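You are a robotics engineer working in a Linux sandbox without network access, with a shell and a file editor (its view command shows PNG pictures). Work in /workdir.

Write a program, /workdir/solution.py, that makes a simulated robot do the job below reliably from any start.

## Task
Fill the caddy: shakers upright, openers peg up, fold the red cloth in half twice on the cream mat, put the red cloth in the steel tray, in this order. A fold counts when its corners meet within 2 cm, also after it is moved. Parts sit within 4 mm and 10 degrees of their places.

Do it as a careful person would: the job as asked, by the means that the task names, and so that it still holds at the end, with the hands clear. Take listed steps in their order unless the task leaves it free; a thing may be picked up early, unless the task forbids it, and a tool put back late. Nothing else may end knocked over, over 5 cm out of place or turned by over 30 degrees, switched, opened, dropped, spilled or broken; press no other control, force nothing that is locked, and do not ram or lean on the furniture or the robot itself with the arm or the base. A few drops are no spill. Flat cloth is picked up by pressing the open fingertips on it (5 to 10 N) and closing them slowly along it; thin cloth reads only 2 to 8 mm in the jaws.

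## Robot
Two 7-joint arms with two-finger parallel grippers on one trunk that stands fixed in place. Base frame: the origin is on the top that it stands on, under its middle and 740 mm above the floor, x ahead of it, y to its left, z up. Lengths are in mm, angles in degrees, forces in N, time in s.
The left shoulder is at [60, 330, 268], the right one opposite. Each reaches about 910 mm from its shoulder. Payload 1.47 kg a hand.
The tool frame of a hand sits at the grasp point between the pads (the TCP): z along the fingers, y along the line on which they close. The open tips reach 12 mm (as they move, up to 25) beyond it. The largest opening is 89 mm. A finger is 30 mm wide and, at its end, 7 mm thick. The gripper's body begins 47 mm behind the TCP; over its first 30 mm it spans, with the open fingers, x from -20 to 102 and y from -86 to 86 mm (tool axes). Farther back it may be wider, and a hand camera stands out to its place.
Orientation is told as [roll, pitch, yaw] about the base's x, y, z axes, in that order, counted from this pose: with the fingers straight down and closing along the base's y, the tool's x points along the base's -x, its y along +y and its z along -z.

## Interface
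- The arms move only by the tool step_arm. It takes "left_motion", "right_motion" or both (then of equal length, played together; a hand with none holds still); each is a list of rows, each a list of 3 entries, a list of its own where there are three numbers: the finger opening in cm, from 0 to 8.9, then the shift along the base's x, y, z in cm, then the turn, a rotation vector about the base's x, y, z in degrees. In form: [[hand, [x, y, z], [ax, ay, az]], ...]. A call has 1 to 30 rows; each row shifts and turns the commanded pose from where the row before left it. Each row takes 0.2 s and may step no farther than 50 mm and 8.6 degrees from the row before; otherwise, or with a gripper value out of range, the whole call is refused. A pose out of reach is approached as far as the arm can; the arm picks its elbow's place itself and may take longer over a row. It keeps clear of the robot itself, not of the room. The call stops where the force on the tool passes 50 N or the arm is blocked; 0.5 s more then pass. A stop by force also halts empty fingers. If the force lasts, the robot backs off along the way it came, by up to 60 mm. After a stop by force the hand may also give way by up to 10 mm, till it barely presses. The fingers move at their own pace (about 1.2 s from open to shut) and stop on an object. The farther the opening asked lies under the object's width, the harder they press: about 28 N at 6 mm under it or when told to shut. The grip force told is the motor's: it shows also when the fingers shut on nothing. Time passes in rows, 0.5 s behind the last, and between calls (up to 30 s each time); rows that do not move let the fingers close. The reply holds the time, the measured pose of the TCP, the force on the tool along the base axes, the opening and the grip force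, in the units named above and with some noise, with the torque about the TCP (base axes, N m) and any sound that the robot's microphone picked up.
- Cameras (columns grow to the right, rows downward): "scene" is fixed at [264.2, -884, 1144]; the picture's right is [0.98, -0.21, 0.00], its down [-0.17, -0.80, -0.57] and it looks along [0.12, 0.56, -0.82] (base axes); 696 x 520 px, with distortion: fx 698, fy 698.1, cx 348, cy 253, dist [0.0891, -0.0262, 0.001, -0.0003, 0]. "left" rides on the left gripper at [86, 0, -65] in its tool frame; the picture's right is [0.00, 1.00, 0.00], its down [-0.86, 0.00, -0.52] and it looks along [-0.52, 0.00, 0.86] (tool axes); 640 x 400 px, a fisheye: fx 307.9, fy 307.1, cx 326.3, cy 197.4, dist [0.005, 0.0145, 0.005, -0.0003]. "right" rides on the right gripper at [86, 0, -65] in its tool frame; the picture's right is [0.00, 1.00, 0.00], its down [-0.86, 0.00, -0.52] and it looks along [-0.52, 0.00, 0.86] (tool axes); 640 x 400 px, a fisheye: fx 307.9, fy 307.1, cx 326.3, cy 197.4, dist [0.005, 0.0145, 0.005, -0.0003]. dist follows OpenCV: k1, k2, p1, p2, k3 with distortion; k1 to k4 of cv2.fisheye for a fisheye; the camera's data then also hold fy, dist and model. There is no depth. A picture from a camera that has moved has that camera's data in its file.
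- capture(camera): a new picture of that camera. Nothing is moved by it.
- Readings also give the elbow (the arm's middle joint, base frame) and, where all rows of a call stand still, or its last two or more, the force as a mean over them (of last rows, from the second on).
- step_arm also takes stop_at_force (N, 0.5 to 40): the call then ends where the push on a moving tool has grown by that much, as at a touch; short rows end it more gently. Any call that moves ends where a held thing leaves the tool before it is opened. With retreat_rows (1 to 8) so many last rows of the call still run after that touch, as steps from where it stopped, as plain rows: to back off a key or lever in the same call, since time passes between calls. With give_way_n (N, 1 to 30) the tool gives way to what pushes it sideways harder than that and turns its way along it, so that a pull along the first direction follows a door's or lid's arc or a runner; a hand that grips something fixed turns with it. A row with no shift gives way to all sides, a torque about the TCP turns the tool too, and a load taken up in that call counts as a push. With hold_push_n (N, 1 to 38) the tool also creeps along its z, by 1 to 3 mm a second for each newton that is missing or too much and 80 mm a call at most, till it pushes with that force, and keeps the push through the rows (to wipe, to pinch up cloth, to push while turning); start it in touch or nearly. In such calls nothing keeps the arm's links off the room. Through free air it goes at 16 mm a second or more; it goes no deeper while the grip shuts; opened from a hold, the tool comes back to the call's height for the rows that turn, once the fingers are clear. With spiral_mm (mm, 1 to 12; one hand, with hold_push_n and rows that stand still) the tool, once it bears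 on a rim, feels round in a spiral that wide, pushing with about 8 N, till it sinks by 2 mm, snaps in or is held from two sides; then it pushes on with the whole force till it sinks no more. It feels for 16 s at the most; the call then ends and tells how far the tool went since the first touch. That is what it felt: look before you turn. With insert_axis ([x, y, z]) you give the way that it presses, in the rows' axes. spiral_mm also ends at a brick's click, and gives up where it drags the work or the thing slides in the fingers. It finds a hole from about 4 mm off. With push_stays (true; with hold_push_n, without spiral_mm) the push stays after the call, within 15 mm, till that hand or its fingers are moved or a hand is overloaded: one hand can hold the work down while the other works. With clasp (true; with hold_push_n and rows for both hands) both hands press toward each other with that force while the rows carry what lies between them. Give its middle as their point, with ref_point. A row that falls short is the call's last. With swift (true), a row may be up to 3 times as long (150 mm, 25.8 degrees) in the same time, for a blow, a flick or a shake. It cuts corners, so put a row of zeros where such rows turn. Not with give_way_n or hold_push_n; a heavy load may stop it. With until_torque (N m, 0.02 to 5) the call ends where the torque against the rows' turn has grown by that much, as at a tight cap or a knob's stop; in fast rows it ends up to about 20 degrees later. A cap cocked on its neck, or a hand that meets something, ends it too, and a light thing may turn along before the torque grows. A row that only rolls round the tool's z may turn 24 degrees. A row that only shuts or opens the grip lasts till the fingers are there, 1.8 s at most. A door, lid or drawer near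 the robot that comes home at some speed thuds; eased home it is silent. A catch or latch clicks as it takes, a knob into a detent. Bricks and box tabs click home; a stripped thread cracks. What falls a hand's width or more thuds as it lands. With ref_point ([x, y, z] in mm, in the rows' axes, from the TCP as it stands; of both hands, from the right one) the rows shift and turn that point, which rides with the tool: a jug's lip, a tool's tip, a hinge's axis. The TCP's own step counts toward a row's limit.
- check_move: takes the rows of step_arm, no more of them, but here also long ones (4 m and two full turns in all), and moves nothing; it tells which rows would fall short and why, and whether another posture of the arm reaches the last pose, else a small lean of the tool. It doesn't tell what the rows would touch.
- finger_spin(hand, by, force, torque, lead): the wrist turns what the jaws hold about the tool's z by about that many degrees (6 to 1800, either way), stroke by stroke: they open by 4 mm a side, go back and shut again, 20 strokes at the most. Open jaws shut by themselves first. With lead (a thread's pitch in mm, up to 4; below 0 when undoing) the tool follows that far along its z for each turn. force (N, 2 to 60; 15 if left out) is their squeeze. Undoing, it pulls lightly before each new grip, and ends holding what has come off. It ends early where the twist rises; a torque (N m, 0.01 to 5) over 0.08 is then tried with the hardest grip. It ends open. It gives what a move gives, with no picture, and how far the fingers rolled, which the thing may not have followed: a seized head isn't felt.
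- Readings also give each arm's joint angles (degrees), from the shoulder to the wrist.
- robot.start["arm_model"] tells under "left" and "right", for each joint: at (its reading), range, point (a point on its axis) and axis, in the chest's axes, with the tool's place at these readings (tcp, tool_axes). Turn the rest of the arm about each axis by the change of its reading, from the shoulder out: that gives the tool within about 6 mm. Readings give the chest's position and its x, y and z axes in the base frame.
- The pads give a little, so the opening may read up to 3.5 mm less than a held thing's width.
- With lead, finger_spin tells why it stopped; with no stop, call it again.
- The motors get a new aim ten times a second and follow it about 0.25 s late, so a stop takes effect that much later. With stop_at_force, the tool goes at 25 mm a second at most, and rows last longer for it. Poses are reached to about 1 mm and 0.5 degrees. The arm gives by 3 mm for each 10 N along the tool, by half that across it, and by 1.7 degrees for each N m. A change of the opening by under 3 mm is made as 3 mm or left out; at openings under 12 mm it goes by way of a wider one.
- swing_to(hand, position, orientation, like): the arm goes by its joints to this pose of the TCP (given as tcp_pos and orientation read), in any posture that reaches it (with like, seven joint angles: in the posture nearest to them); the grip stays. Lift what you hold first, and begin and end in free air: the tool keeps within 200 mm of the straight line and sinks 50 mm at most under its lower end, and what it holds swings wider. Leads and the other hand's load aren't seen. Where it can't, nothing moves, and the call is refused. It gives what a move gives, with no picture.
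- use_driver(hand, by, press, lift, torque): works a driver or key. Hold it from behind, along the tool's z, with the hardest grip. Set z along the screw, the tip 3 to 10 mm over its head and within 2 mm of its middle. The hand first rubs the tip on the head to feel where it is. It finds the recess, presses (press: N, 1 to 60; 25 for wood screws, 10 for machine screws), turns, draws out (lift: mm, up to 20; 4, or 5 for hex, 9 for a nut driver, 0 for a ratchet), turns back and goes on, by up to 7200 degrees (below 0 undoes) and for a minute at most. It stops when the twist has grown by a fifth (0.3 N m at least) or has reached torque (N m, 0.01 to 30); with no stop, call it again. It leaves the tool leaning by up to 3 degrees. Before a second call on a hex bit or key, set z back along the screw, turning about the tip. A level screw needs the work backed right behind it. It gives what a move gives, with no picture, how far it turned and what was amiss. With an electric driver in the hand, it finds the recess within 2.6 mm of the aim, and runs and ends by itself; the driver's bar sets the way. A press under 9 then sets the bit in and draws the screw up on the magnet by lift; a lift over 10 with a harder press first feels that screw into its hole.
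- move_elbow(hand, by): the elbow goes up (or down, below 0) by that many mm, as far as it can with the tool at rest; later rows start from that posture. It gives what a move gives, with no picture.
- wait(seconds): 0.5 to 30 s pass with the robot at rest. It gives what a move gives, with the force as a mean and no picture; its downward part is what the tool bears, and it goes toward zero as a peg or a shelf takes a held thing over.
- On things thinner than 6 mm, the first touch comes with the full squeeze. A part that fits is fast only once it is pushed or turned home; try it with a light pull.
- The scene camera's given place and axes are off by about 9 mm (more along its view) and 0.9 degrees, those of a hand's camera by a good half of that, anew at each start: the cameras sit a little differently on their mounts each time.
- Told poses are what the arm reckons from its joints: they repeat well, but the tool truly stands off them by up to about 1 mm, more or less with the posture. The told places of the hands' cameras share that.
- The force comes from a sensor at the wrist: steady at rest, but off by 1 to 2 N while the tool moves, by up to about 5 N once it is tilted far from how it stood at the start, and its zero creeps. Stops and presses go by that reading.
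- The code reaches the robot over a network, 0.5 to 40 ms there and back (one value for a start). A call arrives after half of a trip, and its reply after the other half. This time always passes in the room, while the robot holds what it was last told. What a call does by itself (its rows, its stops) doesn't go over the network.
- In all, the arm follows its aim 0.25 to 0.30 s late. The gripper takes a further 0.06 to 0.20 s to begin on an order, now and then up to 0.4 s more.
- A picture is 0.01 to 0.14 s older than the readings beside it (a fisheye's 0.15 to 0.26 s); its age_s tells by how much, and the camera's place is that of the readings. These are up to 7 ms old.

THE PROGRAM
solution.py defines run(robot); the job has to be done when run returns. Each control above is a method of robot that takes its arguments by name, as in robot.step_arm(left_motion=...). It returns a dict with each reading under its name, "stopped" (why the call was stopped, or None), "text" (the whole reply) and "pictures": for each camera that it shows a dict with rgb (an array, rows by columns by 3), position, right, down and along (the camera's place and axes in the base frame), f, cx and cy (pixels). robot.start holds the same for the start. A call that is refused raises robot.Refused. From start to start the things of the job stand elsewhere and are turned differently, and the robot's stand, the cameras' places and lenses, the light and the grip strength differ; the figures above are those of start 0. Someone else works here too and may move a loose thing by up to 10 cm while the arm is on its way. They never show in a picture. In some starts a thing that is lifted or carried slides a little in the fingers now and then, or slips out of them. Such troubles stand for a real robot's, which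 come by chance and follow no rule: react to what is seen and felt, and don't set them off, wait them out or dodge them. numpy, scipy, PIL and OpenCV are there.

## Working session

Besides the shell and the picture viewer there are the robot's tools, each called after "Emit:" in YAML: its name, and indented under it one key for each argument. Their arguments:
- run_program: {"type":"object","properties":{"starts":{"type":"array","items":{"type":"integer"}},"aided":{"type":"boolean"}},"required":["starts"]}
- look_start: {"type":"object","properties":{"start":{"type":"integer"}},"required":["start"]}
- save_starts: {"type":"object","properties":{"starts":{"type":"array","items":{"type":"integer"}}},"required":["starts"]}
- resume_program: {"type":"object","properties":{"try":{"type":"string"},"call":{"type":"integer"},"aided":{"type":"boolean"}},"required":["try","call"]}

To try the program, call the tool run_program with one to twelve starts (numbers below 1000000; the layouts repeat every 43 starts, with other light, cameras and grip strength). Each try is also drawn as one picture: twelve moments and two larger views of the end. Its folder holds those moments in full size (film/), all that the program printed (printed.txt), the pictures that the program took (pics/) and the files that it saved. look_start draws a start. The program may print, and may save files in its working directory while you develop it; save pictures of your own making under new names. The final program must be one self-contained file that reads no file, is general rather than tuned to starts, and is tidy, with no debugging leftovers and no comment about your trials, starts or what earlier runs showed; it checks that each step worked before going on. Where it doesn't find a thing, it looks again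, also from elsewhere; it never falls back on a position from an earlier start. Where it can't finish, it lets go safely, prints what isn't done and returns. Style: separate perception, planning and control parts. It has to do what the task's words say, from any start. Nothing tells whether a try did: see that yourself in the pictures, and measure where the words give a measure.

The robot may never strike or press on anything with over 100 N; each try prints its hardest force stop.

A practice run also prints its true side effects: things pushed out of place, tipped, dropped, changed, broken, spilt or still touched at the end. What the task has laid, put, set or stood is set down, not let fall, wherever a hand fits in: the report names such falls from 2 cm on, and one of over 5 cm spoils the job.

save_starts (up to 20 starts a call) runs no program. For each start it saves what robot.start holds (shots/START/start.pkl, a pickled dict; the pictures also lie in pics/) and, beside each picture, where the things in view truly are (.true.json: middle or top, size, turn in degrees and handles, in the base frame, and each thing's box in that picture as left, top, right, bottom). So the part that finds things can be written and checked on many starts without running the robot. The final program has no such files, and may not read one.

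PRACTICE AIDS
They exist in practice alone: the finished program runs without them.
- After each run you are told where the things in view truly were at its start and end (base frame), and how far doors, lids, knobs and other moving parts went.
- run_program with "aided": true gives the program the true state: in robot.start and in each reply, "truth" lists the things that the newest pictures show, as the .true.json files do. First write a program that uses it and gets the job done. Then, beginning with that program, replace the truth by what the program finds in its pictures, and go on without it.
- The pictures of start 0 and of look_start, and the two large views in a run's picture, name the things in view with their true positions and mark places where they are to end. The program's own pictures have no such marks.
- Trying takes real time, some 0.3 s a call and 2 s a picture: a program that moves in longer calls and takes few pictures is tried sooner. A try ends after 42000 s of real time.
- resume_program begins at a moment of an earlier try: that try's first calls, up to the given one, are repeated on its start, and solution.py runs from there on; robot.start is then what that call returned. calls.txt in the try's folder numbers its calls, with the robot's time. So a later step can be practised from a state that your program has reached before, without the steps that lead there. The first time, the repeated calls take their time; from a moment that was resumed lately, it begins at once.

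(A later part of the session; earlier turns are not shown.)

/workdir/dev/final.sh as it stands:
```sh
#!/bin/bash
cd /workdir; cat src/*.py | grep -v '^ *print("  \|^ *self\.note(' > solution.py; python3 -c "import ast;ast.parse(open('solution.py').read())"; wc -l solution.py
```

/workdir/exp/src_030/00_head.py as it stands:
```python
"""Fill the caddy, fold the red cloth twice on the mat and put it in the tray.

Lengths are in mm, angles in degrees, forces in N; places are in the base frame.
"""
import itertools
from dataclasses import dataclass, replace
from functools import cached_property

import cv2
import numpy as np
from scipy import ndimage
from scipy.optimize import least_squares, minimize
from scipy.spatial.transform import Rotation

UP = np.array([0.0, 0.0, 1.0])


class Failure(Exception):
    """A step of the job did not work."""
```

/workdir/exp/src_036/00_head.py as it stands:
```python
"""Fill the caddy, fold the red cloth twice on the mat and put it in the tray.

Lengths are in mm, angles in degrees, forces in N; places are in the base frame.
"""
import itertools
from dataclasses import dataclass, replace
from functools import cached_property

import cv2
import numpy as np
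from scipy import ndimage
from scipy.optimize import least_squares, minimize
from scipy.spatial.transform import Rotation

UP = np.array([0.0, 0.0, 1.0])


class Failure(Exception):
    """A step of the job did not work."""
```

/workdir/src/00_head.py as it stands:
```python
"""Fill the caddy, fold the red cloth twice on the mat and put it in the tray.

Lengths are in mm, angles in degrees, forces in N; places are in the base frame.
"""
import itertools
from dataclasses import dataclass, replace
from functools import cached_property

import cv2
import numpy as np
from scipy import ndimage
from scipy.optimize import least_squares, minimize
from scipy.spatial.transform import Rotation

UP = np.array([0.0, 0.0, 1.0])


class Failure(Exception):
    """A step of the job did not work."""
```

```bash
cd /workdir && cat src/20_camera.py src/30_arm.py
```

```text
# ---------------------------------------------------------------- perception: pictures

# log(R/G) and log(B/G) of each surface less those of the table, and how widely each varies.
COLOURS = {
    "table": ((0.00, 0.00), (0.05, 0.05)),
    "cream": ((0.24, 0.03), (0.05, 0.04)),
    "steel": ((0.22, 0.13), (0.05, 0.04)),
    "wood": ((0.47, -0.16), (0.06, 0.07)),
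    "orange": ((0.55, -0.48), (0.08, 0.12)),
    "spice": ((0.92, -0.18), (0.16, 0.08)),
    "mint": ((-0.32, -0.50), (0.12, 0.16)),
    "cloth": ((0.90, 0.06), (0.28, 0.05)),
}


def log_colours(rgb):
    """Per pixel: log(R/G), log(B/G) and log(G)."""
    red, green, blue = cv2.split(np.log(cv2.GaussianBlur(rgb.astype(np.float32), (0, 0), 0.9) + 6))
    return np.dstack([red - green, blue - green, green])


def table_colour(shots):
    """The table's colour in this light: the median of the greenish pixels."""
    pixels = np.concatenate([log_colours(shot["rgb"]).reshape(-1, 3) for shot in shots])
    greenish = (pixels[:, 0] < -0.1) & (pixels[:, 1] < 0.05) & (pixels[:, 2] > 3.5)
    if greenish.mean() < 0.02:
        raise Failure("the table is not in view")
    return np.median(pixels[greenish], axis=0)


class Picture:
    """A fisheye picture with its camera. `mount` corrects the told place of the camera:
    a shift in mm and a turn in degrees, both in the camera's axes."""

    def __init__(self, shot, mount, table):
        self.shot = shot
        self.table = table
        told = np.array([shot["right"], shot["down"], shot["along"]], float).T
        self.position = np.array(shot["position"], float) + told @ mount[:3]
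        self.axes = told @ Rotation.from_rotvec(mount[3:], degrees=True).as_matrix()
        self.focus = np.array([shot["f"], shot["fy"]])
        self.middle = np.array([shot["cx"], shot["cy"]])

    @cached_property
    def brightness(self):
        grey = self.shot["rgb"].astype(np.float32).mean(axis=2)
        return np.log(cv2.GaussianBlur(grey, (0, 0), 0.7) + 6)

    @cached_property
    def shares(self):
        """For each surface, how surely each pixel shows it; NaN on the black fingers."""
        seen = log_colours(self.shot["rgb"]) - self.table
        odds = {name: (1 + (((seen[..., :2] - mean) / spread) ** 2).sum(axis=2) / 4) ** -4
                for name, (mean, spread) in COLOURS.items()}
        total = sum(odds.values()) + 0.002
        black = (seen[..., 2] < -0.9) & (np.hypot(seen[..., 0] - 0.22, seen[..., 1] - 0.13) < 0.25)
        total[ndimage.binary_dilation(ndimage.binary_opening(black, iterations=4), iterations=3)] = np.nan
        return {name: value / total for name, value in odds.items()}

    def _distorted(self, angle):
        return angle * np.polyval([*self.shot["dist"][::-1], 1.0], angle ** 2)

    def project(self, points):
        seen = (points - self.position) @ self.axes
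        aside = np.hypot(seen[..., 0], seen[..., 1]) + 1e-9
        scale = self._distorted(np.minimum(np.arctan2(aside, seen[..., 2]), 1.6)) / aside
        return seen[..., :2] * scale[..., None] * self.focus + self.middle

    def on_plane(self, pixels, z):
        """Where the rays through the pixels meet the level plane at height z."""
        flat = (pixels - self.middle) / self.focus
        radius = np.linalg.norm(flat, axis=-1, keepdims=True) + 1e-9
        angles = np.linspace(0.0, 1.6, 800)
        angle = np.interp(radius, self._distorted(angles), angles)
        rays = np.concatenate([flat / radius * np.sin(angle), np.cos(angle)], -1) @ self.axes.T
        return self.position + rays * (z - self.position[2]) / np.minimum(rays[..., 2:], -1e-3)

    def sample(self, layer, points):
        """The values of a per-pixel layer where the points appear; NaN outside the picture."""
        pixels = self.project(points)
        return ndimage.map_coordinates(layer, [pixels[..., 1], pixels[..., 0]], order=1, cval=np.nan)

    def share(self, colours, points):
        return self.sample(sum(self.shares[colour] for colour in set(colours)), points)


def mean_share(pictures, colours, points):
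    """How surely the points have one of the colours, over the pictures that show them."""
    shares = np.array([picture.share(colours, points) for picture in pictures])
    return (np.nansum(shares, axis=0) / np.maximum(np.isfinite(shares).sum(axis=0), 1)).astype(np.float32)


class Grid:
    """A level raster of points round a middle; its columns run along `angle`."""

    def __init__(self, middle, size, pitch, angle=0.0):
        self.steps = np.array([heading(angle), heading(angle + 90)]) * pitch
        self.shape = np.round(np.array(size) / pitch).astype(int) | 1
        self.origin = middle - (self.shape - 1) / 2 @ self.steps
        self.pitch = pitch
        self.points = self.place(np.stack(np.meshgrid(*map(np.arange, self.shape)), -1))

    def place(self, cells):
        """The points at (column, row) cells."""
        return self.origin + np.asarray(cells) @ self.steps


def peak(scores):
    """The (column, row) of the highest score, to a fraction of a cell, and that score."""
    row, column = np.unravel_index(np.argmax(scores), scores.shape)
    cell = []
    for line, i in ((scores[row], column), (scores[:, column], row)):
        bend = line[i - 1] - 2 * line[i] + line[i + 1] if 0 < i < len(line) - 1 else 0.0
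        cell.append(i + (line[i - 1] - line[i + 1]) / (2 * bend) if bend < 0 else i)
    return np.array(cell, float), float(scores[row, column])


def correlate(view, kernel):
    return cv2.filter2D(view, -1, kernel.astype(np.float32), borderType=cv2.BORDER_CONSTANT)


def kernel_axes(reach, pitch, angle):
    """Coordinates along and across a direction for the cells of a square kernel."""
    steps = np.arange(-int(reach / pitch), int(reach / pitch) + 1) * pitch
    x, y = np.meshgrid(steps, steps)
    cos, sin, _ = heading(angle)
    return x * cos + y * sin, y * cos - x * sin


def contrast_kernel(inside, margin, pitch):
    """Weights for: the mean within a shape less the mean in a band round it."""
    band = ~inside & (ndimage.distance_transform_edt(~inside) * pitch <= margin)
    return inside / inside.sum() - band / band.sum()


def calibrate_mount(from_above, from_aside, table, cloth_middle):
    """The camera's mount error. The cloth's checks repeat, so a first guess that is far off
    pairs the wrong ones; that shows as an error too large to be true."""
    grid = Grid(level(cloth_middle, CLOTH_TOP), (500, 500), 1.0)
    for shift in (np.zeros(3), *ring(np.zeros(3), 9.0, 6)):
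        mount = refine_mount(np.r_[shift, 0, 0, 0], from_above, from_aside, table, grid)
        if (abs(mount) < (15, 15, 30, 2, 2, 2.5)).all():
            return mount
    raise Failure("the camera's pictures of the cloth do not agree")


def refine_mount(mount, from_above, from_aside, table, grid):
    """The mount error near a guess that makes the cloth's checks agree in all shots.
    Only those from aside show a turn about the camera's own axis."""
    half = 20
    for shots, reach, own_turn in ((from_above, 14, 0.05), (from_above + from_aside, 10, 0.5)):
        pictures = [Picture(shot, mount, table) for shot in shots]
        views = [np.nan_to_num(p.sample(p.brightness, grid.points)).astype(np.float32) for p in pictures]
        clear = [ndimage.minimum_filter(cloth_mask([p], grid), 35) for p in pictures]
        best = int(np.argmax([mask.sum() for mask in clear[:len(from_above)]]))
        far = half + reach
        inner = np.pad(clear[best][far + 1:-far - 1, far + 1:-far - 1], far + 1).astype(np.uint8)
        marks = cv2.goodFeaturesToTrack(cv2.GaussianBlur(views[best], (0, 0), 2), 80, 0.1, 30,
                                        mask=inner, blockSize=21)
        if marks is None or len(marks) < 15:
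            raise Failure("too little of the cloth's pattern is in view")
        pixels = np.full((len(shots), len(marks), 2), np.nan)
        for j, (x, y) in enumerate(marks[:, 0].astype(int)):
            patch = views[best][y - half:y + half + 1, x - half:x + half + 1]
            for i, picture in enumerate(pictures):
                window = views[i][y - far:y + far + 1, x - far:x + far + 1]
                cell, score = peak(cv2.matchTemplate(window, patch, cv2.TM_CCOEFF_NORMED))
                if clear[i][y, x] and score > 0.8:
                    pixels[i, j] = picture.project(grid.place(cell - reach + (x, y)))

        def disagreement(trial):
            places = np.array([Picture(shot, trial, table).on_plane(seen, CLOTH_TOP)
                               for shot, seen in zip(shots, pixels)])
            scatter = np.nan_to_num(places - np.nanmean(places, axis=0))
            return np.r_[scatter.ravel(), trial / [10, 10, 10, 1, 1, own_turn]]

        mount = least_squares(disagreement, mount, loss="soft_l1", f_scale=0.5).x
    return mount


# ---------------------------------------------------------------- planning: the arm and the room

CAMERA = np.array([86.0, 0.0, -65.0])       # in the tool frame
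CAMERA_AXES = np.array([[0.0, 1, 0], [-0.86, 0, -0.52], [-0.52, 0, 0.86]]).T   # right, down, along
CAMERA_LEAN = 31.0                          # the tilt at which the camera looks straight down
WRIST = np.array([0.0, 0.0, -247.0])
FINGER_HALF_WIDTH = 15.0
WIDEST = 89.0                               # opening of the fingers
BASE_RADIUS = 66.0
MAST_RADIUS = 50.0                          # the robot's post, at the base's origin


def tip_reach(opening):
    """How far the fingertips reach beyond the TCP."""
    return 25.0 - 13.0 * (opening / WIDEST) ** 2.4


def hand_balls(opening):
    """Balls (x, y, z, radius) in the tool frame that cover the hand and the wrist."""
    tip, half = tip_reach(opening), opening / 2
    balls = [(0, 0, z, 48) for z in (-150, -200, -247)] + [(58, 0, -105, 14)]
    for side in (-1, 1):
        balls += [(x, side * (half + 4), tip - back, 4) for x in (-11, 0, 11) for back in (4, 14, 24)]
        balls += [(x, side * (half + 8), tip - back, 9) for x in (-7, 7) for back in (35, 48)]
        balls += [(x, side * (half + 21), tip - 66, 13) for x in (-5, 5)]
        balls += [(0, side * (half + 24), -66, 20), (0, side * 20, -68, 27), (0, side * 20, -110, 34),
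                  (-45, side * 10, -98, 24), (86, side * 10, -74, 22)]
    return np.array(balls, float)


def part_balls(part):
    """Balls (x, y, z, radius) that stand for a part."""
    rims = [part.circle(along, part.kind.radius - 4, 8) for along in np.linspace(4, part.kind.length - 4, 4)]
    return np.c_[np.concatenate(rims), np.full(32, 4.0)]


class Arm:
    """The kinematics of one arm. Joint angles may come in batches, one posture a row."""

    def __init__(self, start, side):
        model, chest = start["arm_model"][side], np.array(start["chest position"])
        self.zero = np.array(model["at"])
        self.limits = np.array(model["range"])
        self.points = np.array(model["point"]) + chest
        self.axes = unit(np.array(model["axis"]))
        self.tcp = np.array(model["tcp"]) + chest
        self.tool = np.array(model["tool_axes"]).T
        self.shoulder = self.points[0]
        self.sense = np.sign(self.axes[0, 2])

    def frames(self, joints):
        """The joints' points and axes, the TCP and the tool's axes."""
        turn, shift = np.tile(np.eye(3), (len(joints), 1, 1)), np.zeros((len(joints), 3))
        points, axes = [], []
        for point, axis, angle in zip(self.points, self.axes, np.radians(joints - self.zero).T):
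            points.append(turn @ point + shift)
            axes.append(turn @ axis)
            turn = turn @ Rotation.from_rotvec(angle[:, None] * axis).as_matrix()
            shift = points[-1] - turn @ point
        return np.stack(points, 1), np.stack(axes, 1), turn @ self.tcp + shift, turn @ self.tool

    def _solve(self, joints, poses, free, rounds):
        """The least change of the free joints that reaches the poses, and whether it does."""
        goals, goal_axes = np.array([p.point for p in poses]), np.array([p.axes for p in poses])
        for _ in range(rounds):
            points, axes, tcp, tool = self.frames(joints)
            slopes = np.concatenate([np.cross(axes, tcp[:, None] - points) / 1000, axes], axis=2) * free[:, None]
            turn = Rotation.from_matrix(goal_axes @ tool.transpose(0, 2, 1)).as_rotvec()
            error = np.concatenate([(goals - tcp) / 1000, turn], axis=1)
            pull = np.linalg.solve(slopes.transpose(0, 2, 1) @ slopes + 1e-5 * np.eye(6), error[..., None])
            step = np.degrees(slopes @ pull)[..., 0]
            joints = joints + step * np.minimum(1, 20 / (abs(step).max(axis=1, keepdims=True) + 1e-9))
        return joints, np.linalg.norm(error, axis=1) < 2e-3

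    def slack(self, joints):
        """How far the postures are from the nearest joint limit."""
        return np.minimum(joints - self.limits[:, 0], self.limits[:, 1] - joints).min(axis=-1)

    def azimuth(self, pose):
        return bearing(pose.to_base(WRIST) - self.shoulder)

    def wound(self, pose, joints):
        """The pose with its yaw counted in whole turns as the wrist stands in that posture."""
        expected = self.azimuth(pose) + 180 - self.sense * joints[6]
        return replace(pose, yaw=expected + wrap(pose.yaw - expected))

    def postures(self, poses, swing=0.0):
        """The elbow-up postures for the poses and their slack, which is -1 out of reach.
        `swing` is the angle of the third joint, which leans the elbow aside."""
        seeds = np.array([[self.sense * self.azimuth(p) - swing, -15, swing, 135, 0, 60,
                           self.sense * wrap(180 + self.azimuth(p) - p.yaw)] for p in poses])
        joints, reached = self._solve(seeds, poses, np.array([1.0, 1, 0, 1, 1, 1, 1]), 30)
        joints[:, 6] = wrap(joints[:, 6])
        return joints, np.where(reached, self.slack(joints), -1.0)

    def leaning(self, pose, lean):
        """The posture for a pose in which the upper arm leans to its left by about that angle, or None."""
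        (joints,), _ = self.postures([pose])
        turn = np.degrees(np.arctan(lean / (joints[1] or 1.0)))
        joints[:3] += self.sense * turn, np.copysign(np.hypot(joints[1], lean), joints[1]) - joints[1], -self.sense * turn
        (joints,), (reached,) = self._solve(joints[None], [pose], np.array([1.0, 0, 1, 1, 1, 1, 1]), 12)
        joints[6] = wrap(joints[6])
        return joints if reached else None

    def follow(self, joints, poses):
        """The postures that the arm takes along closely spaced poses, as far as it gets."""
        path, least = [], min(2.0, self.slack(joints) - 1.5)
        for pose in poses:
            (joints,), (reached,) = self._solve(joints[None], [pose], np.ones(7), 4)
            if not reached or self.slack(joints) < least:
                break
            path.append(joints)

    def arc(self, start, goal, inward=0.0, step=40.0):
        """Closely spaced poses from start to goal on which the wrist goes round the shoulder,
        halfway drawn `inward` by so much."""
        spokes = [level(pose.to_base(WRIST) - self.shoulder, 0) for pose in (start, goal)]
        radii, angles = np.linalg.norm(spokes, axis=1), [bearing(spoke) for spoke in spokes]

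        def at(share):
            pose = start.towards(goal, share)
            spoke = heading(np.interp(share, (0, 1), angles)) * (np.interp(share, (0, 1), radii) - inward * np.sin(np.pi * share))
            return pose.carrying(WRIST, self.shoulder + spoke).at_height(pose.point[2])

        length = np.linalg.norm(np.diff([at(share).point for share in np.linspace(0, 1, 9)], axis=0), axis=1).sum()
        return [at(share) for share in np.linspace(0, 1, 1 + row_count(start, goal, length / step))[1:]]

    def link_balls(self, joints):
        """Balls along the upper arm and the forearm, for each posture."""
        points = self.frames(joints)[0]
        chain = [points[:, a] + share * (points[:, b] - points[:, a])
                 for a, b in ((1, 2), (3, 5)) for share in (0.0, 0.25, 0.5, 0.75, 1.0)]
        radii = np.tile([62.0, 55, 50, 50, 55, 55, 50, 45, 45, 48], (len(joints), 1))
        return np.dstack([np.stack(chain, 1), radii])


def row_count(start, goal, least=1.0, turn=8.0):
    """How many rows the turn from start to goal takes, or `least` if that is more."""
    angle = np.hypot(goal.tilt - start.tilt, abs(goal.yaw - start.yaw) + abs(goal.roll - start.roll))
    return int(np.ceil(max(least, angle / turn, 1.0)))


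def straight(start, goal, step=40.0):
    count = row_count(start, goal, np.linalg.norm(goal.point - start.point) / step)
    return [start.towards(goal, k / count) for k in range(1, count + 1)]


def outside(*excesses):
    """The distance from a solid, given how far points lie beyond each of its pairs of faces."""
    excesses = np.array(np.broadcast_arrays(*excesses))
    return np.linalg.norm(np.maximum(excesses, 0), axis=0) + np.minimum(excesses.max(axis=0), 0)


@dataclass
class Room:
    """What is known of the table. `filled` holds the numbers of the caddy's filled holes;
    with an `allowance` the things count as that much smaller; `other_arm` holds balls that cover it;
    `shunned` holds the grips that have failed."""
    mat: Placed = None
    wall: Placed = None
    tray: Placed = None
    caddy: Placed = None
    loose: tuple = ()
    filled: frozenset = frozenset()
    allowance: float = 0.0
    other_arm: tuple = ()
    shunned: tuple = ()

    @property
    def seated(self):
        return [seated(self.caddy, hole) for hole in self.filled]

    def without(self, part):
        return replace(self, loose=tuple(other for other in self.loose if other is not part))

    def failures(self, grip):
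        """How often a grip like this one has failed."""
        return sum(np.linalg.norm(grip.point - other.point) < 25 and np.linalg.norm(grip.turn_to(other)) < 20
                   for other in self.shunned)

    def floor(self, points):
        """The height on which a part would rest at the points."""
        boxes = ((self.mat, MAT_SIZE, MAT_TOP), (self.tray, TRAY_SIZE, TRAY_FLOOR), (self.caddy, CADDY_SIZE, CADDY_TOP))
        return np.max([top * (abs(box.local(points)) < np.array(size) / 2).all(axis=-1)
                       for box, size, top in boxes], axis=0)

    def inland(self, point):
        """How far at least a point is from the table's edge, going by what stands on the table."""
        corners = np.concatenate([self.mat.corners(MAT_SIZE), self.tray.corners(TRAY_SIZE),
                                  self.caddy.corners(CADDY_SIZE)])
        return cv2.pointPolygonTest(cv2.convexHull(corners[:, :2].astype(np.float32)), point[:2].tolist(), True)

    def bare(self, part):
        """Whether a part would rest on the bare table there, with room round it."""
        balls = part_balls(part)
        off_mat = (abs(self.mat.local(balls[:, :3])) > np.array(MAT_SIZE) / 2 + 8).any(axis=1).all()
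        return off_mat and self.inland(part.middle) > 25 and self.gaps(balls * (1, 1, 0, 1) + (0, 0, 10, 0), steep=10.0) > 20

    def gaps(self, balls, steep=1.0):
        """The least distance of each set of balls from the things in the room. Heights over the
        table, the mat and the caddy count `steep` times, for the fingers may come close to these."""
        points, radii = balls[..., :3], balls[..., 3] - self.allowance

        def over(top):
            return (points[..., 2] - radii - top) * steep + radii

        gaps = [over(0.0), np.hypot(points[..., 0], points[..., 1]) - MAST_RADIUS]
        if self.wall is not None:
            gaps.append(-self.wall.local(points)[..., 0] - 20)
        for box, size, height in ((self.mat, MAT_SIZE, over(MAT_TOP)), (self.caddy, CADDY_SIZE, over(CADDY_TOP)),
                                  (self.tray, TRAY_SIZE, points[..., 2] - TRAY_RIM)):
            if box is not None:
                beyond = abs(box.local(points)) - np.array(size) / 2
                gaps.append(outside(beyond[..., 0], beyond[..., 1], height))
        for part in (*self.loose, *self.seated):
            along = (points - part.middle) @ part.axis
            aside = np.linalg.norm(points - part.middle - along[..., None] * part.axis, axis=-1)
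            gaps.append(outside(abs(along) - part.kind.length / 2, aside - part.kind.radius))
        gaps += [np.linalg.norm(points - ball[:3], axis=-1) - ball[3] for ball in self.other_arm]
        return (np.min(gaps, axis=0) - radii).min(axis=-1)


def placed_balls(poses, balls):
    """Balls of the tool frame in the base frame, one set a pose."""
    return np.array([np.c_[pose.to_base(balls[:, :3]), balls[:, 3]] for pose in poses])


def arm_balls(arm, poses, joints, opening):
    """Balls that cover the hand and the arm, one set a pose."""
    return np.concatenate([placed_balls(poses, hand_balls(opening)), arm.link_balls(joints) + (0, 0, 0, 8)], axis=1)


def clearances(arm, room, poses, joints, opening):
    """For each pose: how clear the hand and the arm are of the room and of the robot itself."""
    hand, links = placed_balls(poses, hand_balls(opening)), arm.link_balls(joints)
    spoke = hand[..., :3] - arm.shoulder
    base = outside(np.hypot(spoke[..., 0], spoke[..., 1]) - BASE_RADIUS, spoke[..., 2]) - hand[..., 3]
    upper = links[:, None, :5] - hand[:, :, None] * (1, 1, 1, -1)
    own = np.minimum(base.min(axis=1), (np.linalg.norm(upper[..., :3], axis=-1) - upper[..., 3]).min(axis=(1, 2)))
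    return np.min([room.gaps(hand, steep=6.0), room.gaps(links[:, 2:]), own], axis=0)
```

```bash
cd /workdir && cat src/25_find.py
```

```text
# ---------------------------------------------------------------- perception: things

WORK_MIDDLE = np.array([400.0, -150.0, 0.0])
WORK_SIZE = (1100.0, 1150.0)
PARTS_MIDDLE = np.array([410.0, -280.0, 0.0])
PARTS_SIZE = (760.0, 760.0)


def find_box(pictures, colours, size, z, margin, last=None):
    """The best place for a box of these colours and height z, and how well it fits (up to 1).
    A box that was seen before is looked for near its `last` place."""
    grid = Grid(level(WORK_MIDDLE, z), WORK_SIZE, min(size[1] / 22, 5.0))
    view = np.minimum(*(mean_share(pictures, colours, grid.points - UP * drop) for drop in (0, z)))
    near = last is None or np.linalg.norm(last.local(grid.points), axis=-1) < 150
    found = []
    for angle in range(-90, 90, 3):
        along, across = kernel_axes(np.hypot(*size) / 2 + margin, grid.pitch, angle)
        inside = (abs(along) <= size[0] / 2) & (abs(across) <= size[1] / 2)
        cell, score = peak(near * correlate(view, contrast_kernel(inside, margin, grid.pitch)))
        found.append((score, Placed(grid.place(cell), angle)))
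    score, box = max(found, key=lambda item: item[0])
    return box, score


def box_outline(size, spacing=5.0):
    """Points round a rectangle and the outward normals there, in the rectangle's own axes."""
    points, normals = [], []
    for normal in np.array([[1, 0], [-1, 0], [0, 1], [0, -1]]):
        side = abs(normal[::-1]) @ size / 2 - 4
        for offset in np.linspace(-side, side, int(2 * side / spacing)):
            points.append(normal * size / 2 + offset * normal[::-1])
            normals.append(normal)
    return np.array(points), np.array(normals, float)


def fit_edges(pictures, guess, points, normals, step_across, reaches):
    """Lays a level outline on the edges in the pictures; also tells the share that fits.

    step_across(picture, profiles) gives a value along each outward profile; an edge is
    where that value falls most steeply.
    """
    thing = guess
    for reach in reaches:
        offsets = np.linspace(-reach - 1, reach + 1, int(8 * (reach + 1)) + 1)
        outward = Placed(np.zeros(3), thing.angle).at(*normals.T)
        profiles = thing.at(*points.T)[:, None] + offsets[:, None] * outward[:, None]
        edges, index, shown = [], [], 0
        for picture in pictures:
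            values = step_across(picture, profiles)
            in_view = np.isfinite(values).all(axis=1)
            falls = np.nan_to_num(values[:, :-8] - values[:, 8:])
            steepest = falls.argmax(axis=1)
            sure = in_view & (falls.max(axis=1) > 0.06) & (steepest > 0) & (steepest < falls.shape[1] - 1)
            edges.append(profiles[sure, steepest[sure] + 4])
            index.append(np.flatnonzero(sure))
            shown += in_view.sum()
        edges, index = np.concatenate(edges), np.concatenate(index)
        if len(index) < 30:
            return guess, 0.0

        def placed(x):
            return Placed(level(x, guess.middle[2]), x[2])

        def misses(x):
            return ((placed(x).local(edges) - points[index]) * normals[index]).sum(axis=1)

        fit = least_squares(misses, [*thing.middle[:2], thing.angle], loss="cauchy", f_scale=reach / 5)
        thing = placed(fit.x)
    return thing, float((abs(fit.fun) < reaches[-1] / 2).sum() / shown)


def find_sheet(pictures, colours, size, z, last):
    """The mat or the tray, with its angle pointing away from the robot; or None."""
    box, score = find_box(pictures, colours, size, z, 20.0, last)
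    if score < (0.45 if last is None else 0.3):
        return None
    box = replace(box, angle=box.angle if heading(box.angle) @ box.middle > 0 else box.angle + 180)
    return fit_edges(pictures, box, *box_outline(np.array(size)),
                     lambda picture, profiles: -picture.share(["table"], profiles), (10.0, 5.0))[0]


def find_mat(pictures, last=None):
    return find_sheet(pictures, ["cream", "cloth"], MAT_SIZE, MAT_TOP, last)


def find_tray(pictures, last=None, contents=()):
    return find_sheet(pictures, ["steel", *contents], TRAY_SIZE, TRAY_RIM - 2, last)


def hidden(eye, points, parts):
    """Which of the points lie behind the pieces of the parts that rise over the caddy, seen from `eye`."""
    rays = unit(points - eye)
    mask = np.zeros(points.shape[:-1], bool)
    for part in parts:
        for along in np.linspace(max(CADDY_TOP - part.foot[2], 0), part.kind.length, 6):
            middle = part.foot + part.axis * along - eye
            mask |= np.linalg.norm(np.cross(rays, middle), axis=-1) < part.kind.radius + 2
    return mask


def fit_caddy(pictures, guess, filled=(), held=()):
    """The caddy, laid on the rims of its empty holes and on its outline, and the share that fits."""
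    parts = [*held, *(seated(guess, hole) for hole in filled)]
    points, normals = [], []
    for hole, (_, along, radius) in enumerate(HOLES):
        if hole not in filled:
            round_about = ring(np.zeros(3), 1.0, int(20 + 2 * radius))[:, :2]
            points.append(round_about * radius + (along, 0))
            normals.append(-round_about)
    border, outward = box_outline(np.array(CADDY_SIZE), 4.0)
    rims = np.arange(sum(map(len, points)) + len(border)) < sum(map(len, points))

    def step_across(picture, profiles):
        bright = picture.sample(picture.brightness, profiles)
        side_seen = ((picture.position - profiles[:, 0]) * (profiles[:, -1] - profiles[:, 0])).sum(axis=1) > 0
        wood = picture.share(["wood"], profiles)
        values = np.where((rims | side_seen)[:, None], bright, wood)
        return np.where(hidden(picture.position, profiles, parts) | np.isnan(wood), np.nan, values)

    return fit_edges(pictures, guess, np.concatenate([*points, border]), np.concatenate([*normals, outward]),
                     step_across, (6.0, 3.0, 1.5))


def find_caddy(pictures, filled=(), held=()):
    """The caddy, or None. Its holes tell which way round it stands."""
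    box, score = find_box(pictures, ["wood"], CADDY_SIZE, CADDY_TOP, 12.0)
    if score < 0.25:
        return None
    fits = [fit_caddy(pictures, replace(box, angle=box.angle + turn), filled, held) for turn in (0, 180)]
    return max(fits, key=lambda fit: fit[1])[0]


def shaker_scores(pictures, kind, grid):
    """How much each place of the grid looks like an upright shaker of this kind (up to 1)."""
    cap = grid.points + UP * kind.length
    along, across = kernel_axes(kind.radius + 12, grid.pitch, 0)
    kernel = contrast_kernel(np.hypot(along, across) <= kind.radius, 9.0, grid.pitch)
    scores = correlate(mean_share(pictures, ["steel"], cap), kernel)
    body, views = 0.0, 0.0
    for picture, z in itertools.product(pictures, (6.0, 16.0, 26.0)):
        points = grid.points + UP * z
        ray = picture.position - points
        past_cap = np.hypot(ray[..., 0], ray[..., 1]) * (kind.body - z) / ray[..., 2] > kind.radius
        share = np.where(past_cap, picture.share(kind.colours[:1], points), np.nan)
        body, views = body + np.nan_to_num(share), views + np.isfinite(share)
    body = ndimage.uniform_filter((body + 0.5) / (views + 1.0), 3)
    return np.sqrt(np.maximum(scores, 0) * body)


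def lying_scores(pictures, kind, grid):
    """How much each place of the grid looks like the body of a lying part (up to 1), and at which angle."""
    view = mean_share(pictures, kind.colours, grid.points + UP * kind.radius)
    angles = np.arange(0, 180, 12)
    scores = []
    for angle in angles:
        along, across = kernel_axes(kind.length / 2 + kind.radius + 10, grid.pitch, angle)
        inside = (abs(along) <= kind.body / 2) & (abs(across) <= kind.radius)
        scores.append(correlate(view, contrast_kernel(inside, 9.0, grid.pitch)))
    return np.max(scores, axis=0), angles[np.argmax(scores, axis=0)]


def draw_part(picture, part):
    """The window of a picture in which a part would show, and in it the masks of its body,
    of its head and of a band round both. The end of a lying cap is left out: it mirrors the table."""
    kind = part.kind
    pieces = [(3, -7, kind.length + 7, kind.radius + 7), (2, kind.body, kind.length, kind.head_radius),
              (1, 0, kind.body, kind.radius)]
    ahead = (picture.position - part.foot) @ part.axis
    if ahead > kind.body:
        pieces[1:] = pieces[:0:-1]
    if ahead > kind.length and kind is not OPENER and not part.upright:
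        pieces.append((0, kind.length, kind.length, kind.head_radius))
    outlines = [picture.project(np.concatenate([part.circle(end, radius, 16) for end in ends]))
                for _, *ends, radius in pieces]
    size = picture.brightness.shape[::-1]
    low, high = (np.clip(bound(outlines[0], axis=0), 0, size).astype(int) for bound in (np.min, np.max))
    canvas = np.zeros((high - low)[::-1] + 1, np.uint8)
    for (label, *_), outline in zip(pieces, outlines):
        cv2.fillConvexPoly(canvas, cv2.convexHull(np.int32((outline - low) * 16)), label, shift=4)
    return np.s_[low[1]:high[1], low[0]:high[0]], [canvas[:-1, :-1] == label for label in (1, 2, 3)]


def likeness(pictures, part):
    """How well a part, drawn into the pictures, agrees with them (up to 1)."""
    kind = part.kind
    samples = []
    for picture in pictures:
        window, (body, head, band) = draw_part(picture, part)
        ground = ["table"] if kind is OPENER else ["table", "wood"]
        table, own, head_colour = (sum(picture.shares[colour][window] for colour in colours)
                                   for colours in (ground, kind.colours, [kind.head_colour]))
        matt = body | head if part.upright or kind is OPENER else body
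        shade = picture.brightness[window]
        shade = shade[head] - np.median(shade[body]) if body.any() else np.zeros(0)
        samples.append((table[matt], own[band], own[body], head_colour[head], shade))
    values = [np.concatenate(sample) for sample in zip(*samples)]
    values = [value[np.isfinite(value)] for value in values]
    if min(map(len, values)) < 20:
        return 0.0
    on_table, spill, body_share, head_share = (value.mean() for value in values[:4])
    score = (1 - on_table - spill) * np.sqrt(min(body_share / 0.4, 1) * min(head_share / 0.4, 1))
    if kind is SALT and not part.upright:                                   # only its shade tells the cap from the foot
        score *= np.clip(0.6 - 2 * np.median(values[4]), 0.6, 1)
    return float(score)


def fit_part(pictures, part, steps):
    """The part shifted and turned, in ever smaller steps, to agree best with the pictures; and its likeness."""
    best = likeness(pictures, part)
    for step in steps:
        moves = [(heading(bearing(part.axis) + angle) * step, 0.0) for angle in (0, 90, 180, 270)]
        moves += [] if part.upright else [(np.zeros(3), turn * step) for turn in (-2, 2)]
        for _ in range(4):
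            trials = [part.shifted(*move) for move in moves]
            scores = [likeness(pictures, trial) for trial in trials]
            if max(scores) <= best:
                break
            best, part = max(scores), trials[int(np.argmax(scores))]
    return part, best


def peaks(scores, grid, count):
    """The highest separate peaks of the scores on a grid, as (row, column) cells."""
    scores, cells = scores.copy(), []
    while len(cells) < count and scores.max() > 0.2:
        cells.append(np.unravel_index(np.argmax(scores), scores.shape))
        scores[np.linalg.norm(grid.points - grid.points[cells[-1]], axis=2) < 30] = 0
    return cells


def find_parts(pictures, kind, floor, others=()):
    """The parts of this kind that the pictures show apart from the others, the surest first.
    floor(points) tells the height on which a part would rest there."""
    grid = Grid(PARTS_MIDDLE, PARTS_SIZE, 2.5)
    near_table = ndimage.uniform_filter(mean_share(pictures, ["table", "cloth"], grid.points), 55) > 0.15
    grid.points[..., 2] = floor(grid.points)
    lying, angles = lying_scores(pictures, kind, grid)
    on_mat = grid.points[..., 2] == MAT_TOP                      # whose border looks like a lying salt shaker
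    guesses = []
    for cell in peaks(lying * near_table * ~on_mat, grid, 5) + peaks(lying * near_table * on_mat, grid, 2):
        for axis in (heading(angles[cell]), -heading(angles[cell])):
            guesses.append(Part(kind, grid.points[cell] + UP * kind.radius - axis * kind.body / 2, axis))
    if kind is not OPENER:
        standing = shaker_scores(pictures, kind, grid) * near_table
        guesses += [Part(kind, grid.points[cell], UP) for cell in peaks(standing, grid, 6)]
    fits = [fit_part(pictures, guess, (4.0, 2.0)) for guess in guesses]
    # From one side a standing shaker looks like a lying one, so the lying one has to fit better.
    fits = [(part, score * (1.0 if part.upright or kind is OPENER else 0.85)) for part, score in fits]
    found = []
    for part, score in sorted(fits, key=lambda fit: -fit[1]):
        rests = not part.upright or abs(floor(part.foot) - part.foot[2]) < 10
        apart = all(np.linalg.norm(part.middle - other.middle) > kind.radius + other.kind.radius - 3 for other in (*others, *found))
        if score > 0.55 and rests and apart:
            found.append(part)
    return found


def fit_cap(picture, kind, top, reach=14.0):
    """The middle of a shaker's cap near `top`, from its nine holes, and how well they match."""
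    spacing = 0.36 * kind.radius
    grid = Grid(top, (2 * reach + 4 * spacing,) * 2, 0.3)
    view = picture.sample(picture.brightness, grid.points)
    if np.isnan(view).mean() > 0.3:
        return top, 0.0
    view = np.nan_to_num(view - np.nanmean(view)).astype(np.float32)
    view -= cv2.GaussianBlur(view, (0, 0), spacing * 0.6 / grid.pitch)
    near = np.linalg.norm(grid.points - top, axis=2) <= reach
    found = []
    for angle in range(0, 90, 5):
        along, across = kernel_axes(1.95 * spacing, grid.pitch, angle)
        disc = np.hypot(along, across) <= 1.95 * spacing
        holes = sum(np.exp(-((along - i * spacing) ** 2 + (across - j * spacing) ** 2) / 2.6)
                    for i, j in itertools.product((-1, 0, 1), repeat=2))
        kernel = disc * (holes[disc].mean() - holes)
        spread = correlate(view ** 2, disc) - correlate(view, disc) ** 2 / disc.sum()
        scores = correlate(view, kernel) / np.sqrt(np.maximum(spread, 1e-2) * (kernel ** 2).sum())
        found.append(peak(np.where(near, scores, -1.0)))
    cell, score = max(found, key=lambda item: item[1])
    return grid.place(cell), score


def measure_part(pictures, part):
    """A part measured from close by, or None if the pictures do not show it well.
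    A shaker is told by the holes in its cap, and by its outline only from several sides."""
    outline, agreement = fit_part(pictures, part, (4.0, 2.0, 1.0, 0.5))
    if part.upright:
        top, score = fit_cap(pictures[-1], part.kind, part.foot + UP * CAP_HOLES_HEIGHT)
        foot = level(top, part.foot[2])
        if score > 0.6 or (score > 0.4 and agreement > 0.5 and np.linalg.norm(foot - outline.foot) < 3):
            return replace(part, foot=foot)
    return outline if agreement > 0.65 and (len(pictures) > 1 or not part.upright) else None


def filled_holes(pictures, caddy):
    """The holes in which any of the pictures from above shows their parts."""
    filled = set()
    for hole in range(len(HOLES)):
        part = seated(caddy, hole)
        top = ring(part.foot + UP * part.kind.length, 0.65 * part.kind.head_radius, 16)
        if any(mean_share([picture], [part.kind.head_colour], top).mean() > 0.5 for picture in pictures):
            filled.add(hole)
    return frozenset(filled)


def cloth_mask(pictures, grid):
    """The cells of a grid that the cloth covers, its white stripes included."""
    red = (mean_share(pictures, ["cloth"], grid.points) > 0.5).astype(np.uint8)
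    red = cv2.morphologyEx(red, cv2.MORPH_OPEN, np.ones((int(4 / grid.pitch) | 1,) * 2, np.uint8))
    bridge = cv2.getStructuringElement(cv2.MORPH_ELLIPSE, (int(30 / grid.pitch) | 1,) * 2)
    labels, count = ndimage.label(cv2.morphologyEx(red, cv2.MORPH_CLOSE, bridge))
    if not count:
        return np.zeros_like(red, bool)
    return ndimage.binary_fill_holes(labels == 1 + np.argmax(np.bincount(labels.ravel())[1:]))


def find_wall(pictures, mat):
    """The table's end behind the mat, where the wall stands; its angle points into the wall."""
    ahead = Placed(level(mat.middle, 0), mat.angle)
    distances = np.arange(MAT_SIZE[0] / 2 + 20, 900, 4.0)
    lanes = ahead.at(*np.meshgrid(distances, np.linspace(-100, 100, 9)))
    green = np.median(mean_share(pictures, ["table"], lanes), axis=0) > 0.4
    return Placed(ahead.at(distances[np.argmax(np.cumsum(green - 0.5))]), mat.angle)


def outermost(points, direction):
    return points[np.argsort(points @ heading(direction))[-12:]].mean(axis=0) + heading(direction) * 2


def find_cloth(pictures, near, angle):
    """The cloth near a place, at that place's height, or None if the pictures do not show all of
    its corners. These are counted from the side that runs about along `angle`."""
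    grid = Grid(near, (640, 640), 1.0)
    points = grid.points[cloth_mask(pictures, grid)]
    if len(points) < 5000:
        return None
    angle += wrap(4 * (cv2.minAreaRect(points[:, :2].astype(np.float32))[2] - angle)) / 4
    corners = np.array([outermost(points, angle + turn) for turn in (-135, -45, 45, 135)])
    round_corners = np.concatenate([ring(corner, 10.0, 8) for corner in corners])
    return Cloth(corners) if (mean_share(pictures, COLOURS, round_corners) > 0).all() else None


def find_cloth_corner(picture, near, direction):
    """The cloth's corner that points in a direction, if it is in view near a place; else None."""
    grid = Grid(near, (130, 130), 1.0, direction - 45)
    points = grid.points[cloth_mask([picture], grid)]
    if len(points) < 1500:
        return None
    corner = outermost(points, direction)
    in_view = np.isfinite(picture.share(["cloth"], ring(corner, 10.0, 8))).all()
    return corner if in_view and np.linalg.norm(corner - near) < 35 else None


def cloth_shift(picture, cloth, corners):
    """How far these corners of the cloth lie from where they were; None if the picture shows none of them near there."""
    course = bearing(cloth.corners[1] - cloth.corners[0])
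    seen = {k: find_cloth_corner(picture, cloth.corners[k], course - 135 + 90 * k) for k in corners}
    shifts = [corner - cloth.corners[k] for k, corner in seen.items() if corner is not None]
    return np.mean(shifts, axis=0) if shifts else None


def find_cloth_edge(picture, point, direction):
    """The cloth's straight edge that faces roughly in a direction: how far it is from a point and
    by how much it is turned from that direction. None if it is not in view."""
    grid = Grid(point + heading(direction) * 80, (260, 340), 1.0, direction)
    inside, in_view = cloth_mask([picture], grid), np.isfinite(picture.share(["cloth"], grid.points))
    outline = grid.points[inside & ~ndimage.binary_erosion(inside) & ndimage.binary_erosion(in_view, iterations=3)]
    distances, turns = np.arange(70.0, 160.0), np.arange(-45.0, 31.0)
    spans = (outline - point) @ np.array([heading(direction + turn) for turn in turns]).T
    votes = np.array([np.clip(6 - abs(spans - distance), 0, 4).sum(axis=0) for distance in distances])
    row, column = np.unravel_index(votes.argmax(), votes.shape)
    return (distances[row], turns[column]) if votes.max() > 200 and turns[column] < 25 else None
```

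```bash
cd /workdir && sed -i 's/from scipy.optimize import least_squares, minimize/from scipy.optimize import least_squares/' src/00_head.py && grep -l "minimize" dev/*.py tools/*.py; dev/final.sh; awk 'length>120 {print FNR": "length": "$0}' solution.py | cut -c1-170
```

```text
2201 solution.py
644: 132:         apart = all(np.linalg.norm(part.middle - other.middle) > kind.radius + other.kind.radius - 3 for other in (*others, *found))
746: 121:     """How far these corners of the cloth lie from where they were; None if the picture shows none of them near there."""
865: 122:         joints[:3] += self.sense * turn, np.copysign(np.hypot(joints[1], lean), joints[1]) - joints[1], -self.sense * turn
888: 130:             spoke = heading(np.interp(share, (0, 1), angles)) * (np.interp(share, (0, 1), radii) - inward * np.sin(np.pi * share))
963: 125:         return off_mat and self.inland(part.middle) > 25 and self.gaps(balls * (1, 1, 0, 1) + (0, 0, 10, 0), steep=10.0) > 20
1193: 125:     costs, grips = zip(*[(cost + 4 * room.failures(grip), grip) for yaw in yaws for cost, grip in grips_on(part, yaw, tilt)])
1319: 124:         return replace(self, lay=[pose.moved(shift) for pose in self.lay], leave=[pose.moved(shift) for pose in self.leave])
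1342: 126:             return tips_at(axes.at(CREASE_LEADS[side] + ahead, across), height, axes.angle + turn, heading(axes.angle) * lean)
1344: 122:         yield Stroke(tips(line, 0, CLOTH_TOP + 4), np.zeros(3), UP * 32, carry=[tips(goal, -DRAG - hang - 50, hang + 40)],
1365: 138:         arc = [tips(width / 2 - radius * np.cos(np.radians(angle)), 16 + (radius - 8) * np.sin(np.radians(angle)), max(angle - 60, 0) / 5)
1426: 128:     stages = [Placed(*stage) for stage in zip(np.linspace(start.middle, end.middle, 5), np.linspace(start.angle, end.angle, 5))]
1427: 129:     return replace(stroke, lay=[*(towing(arm, stage, TOW_HEIGHT) for stage in stages), towing(arm, end, 26.0, 3.0)], leave=leave)
1434: 124:     start = edge_start(stages[0].at(TRAIL) - heading(course) * CORNER_PINCH.depth, course, course - 270, CORNER_PINCH, 19.0)
1693: 123:             if plan_travel(self.arm, room, rig.pose("right"), rig.joints("right"), pose, rig.opening["right"]) is not None:
1770: 127:         """Looks into the caddy, and closer where a part seems missing; notes which holes are filled and gives the pictures."""
1891: 129:                 grip = replace(transfer.grip, yaw=transfer.grip.yaw + turn).carrying(transfer.grip.to_tool(part.foot), seen.foot)
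1917: 122:         least, reach = (0.25, 9) if part.upright or part.kind is OPENER else (0.12, 14)      # a lying shaker shows little
2045: 128:         pictures = [self.scout.look_at(near, shape.distance, angle + shape.turn + np.array([0, 180, -15, 15, 165, 195]), (12,))]
2068: 122:         self.repeat(self.first_fold, 0, lambda: self.cloth.measures(SHAPES[1].size, 20), "the cloth did not fold in half")
2069: 121:         self.repeat(self.second_fold, 1, lambda: self.cloth.measures(SHAPES[2].size, 30), "the cloth did not fold again")
2089: 124:         self.move(strokes, lambda stroke: [stroke.start.at_height(CLOTH_HOVER), stroke.start.moved(UP * 40)], 45.0, still=1)
2160: 130:                 aimed = {"right": strokes["right"].aimed(shift), "left": strokes["left"].aimed(shift - across * (shift @ across))}
```

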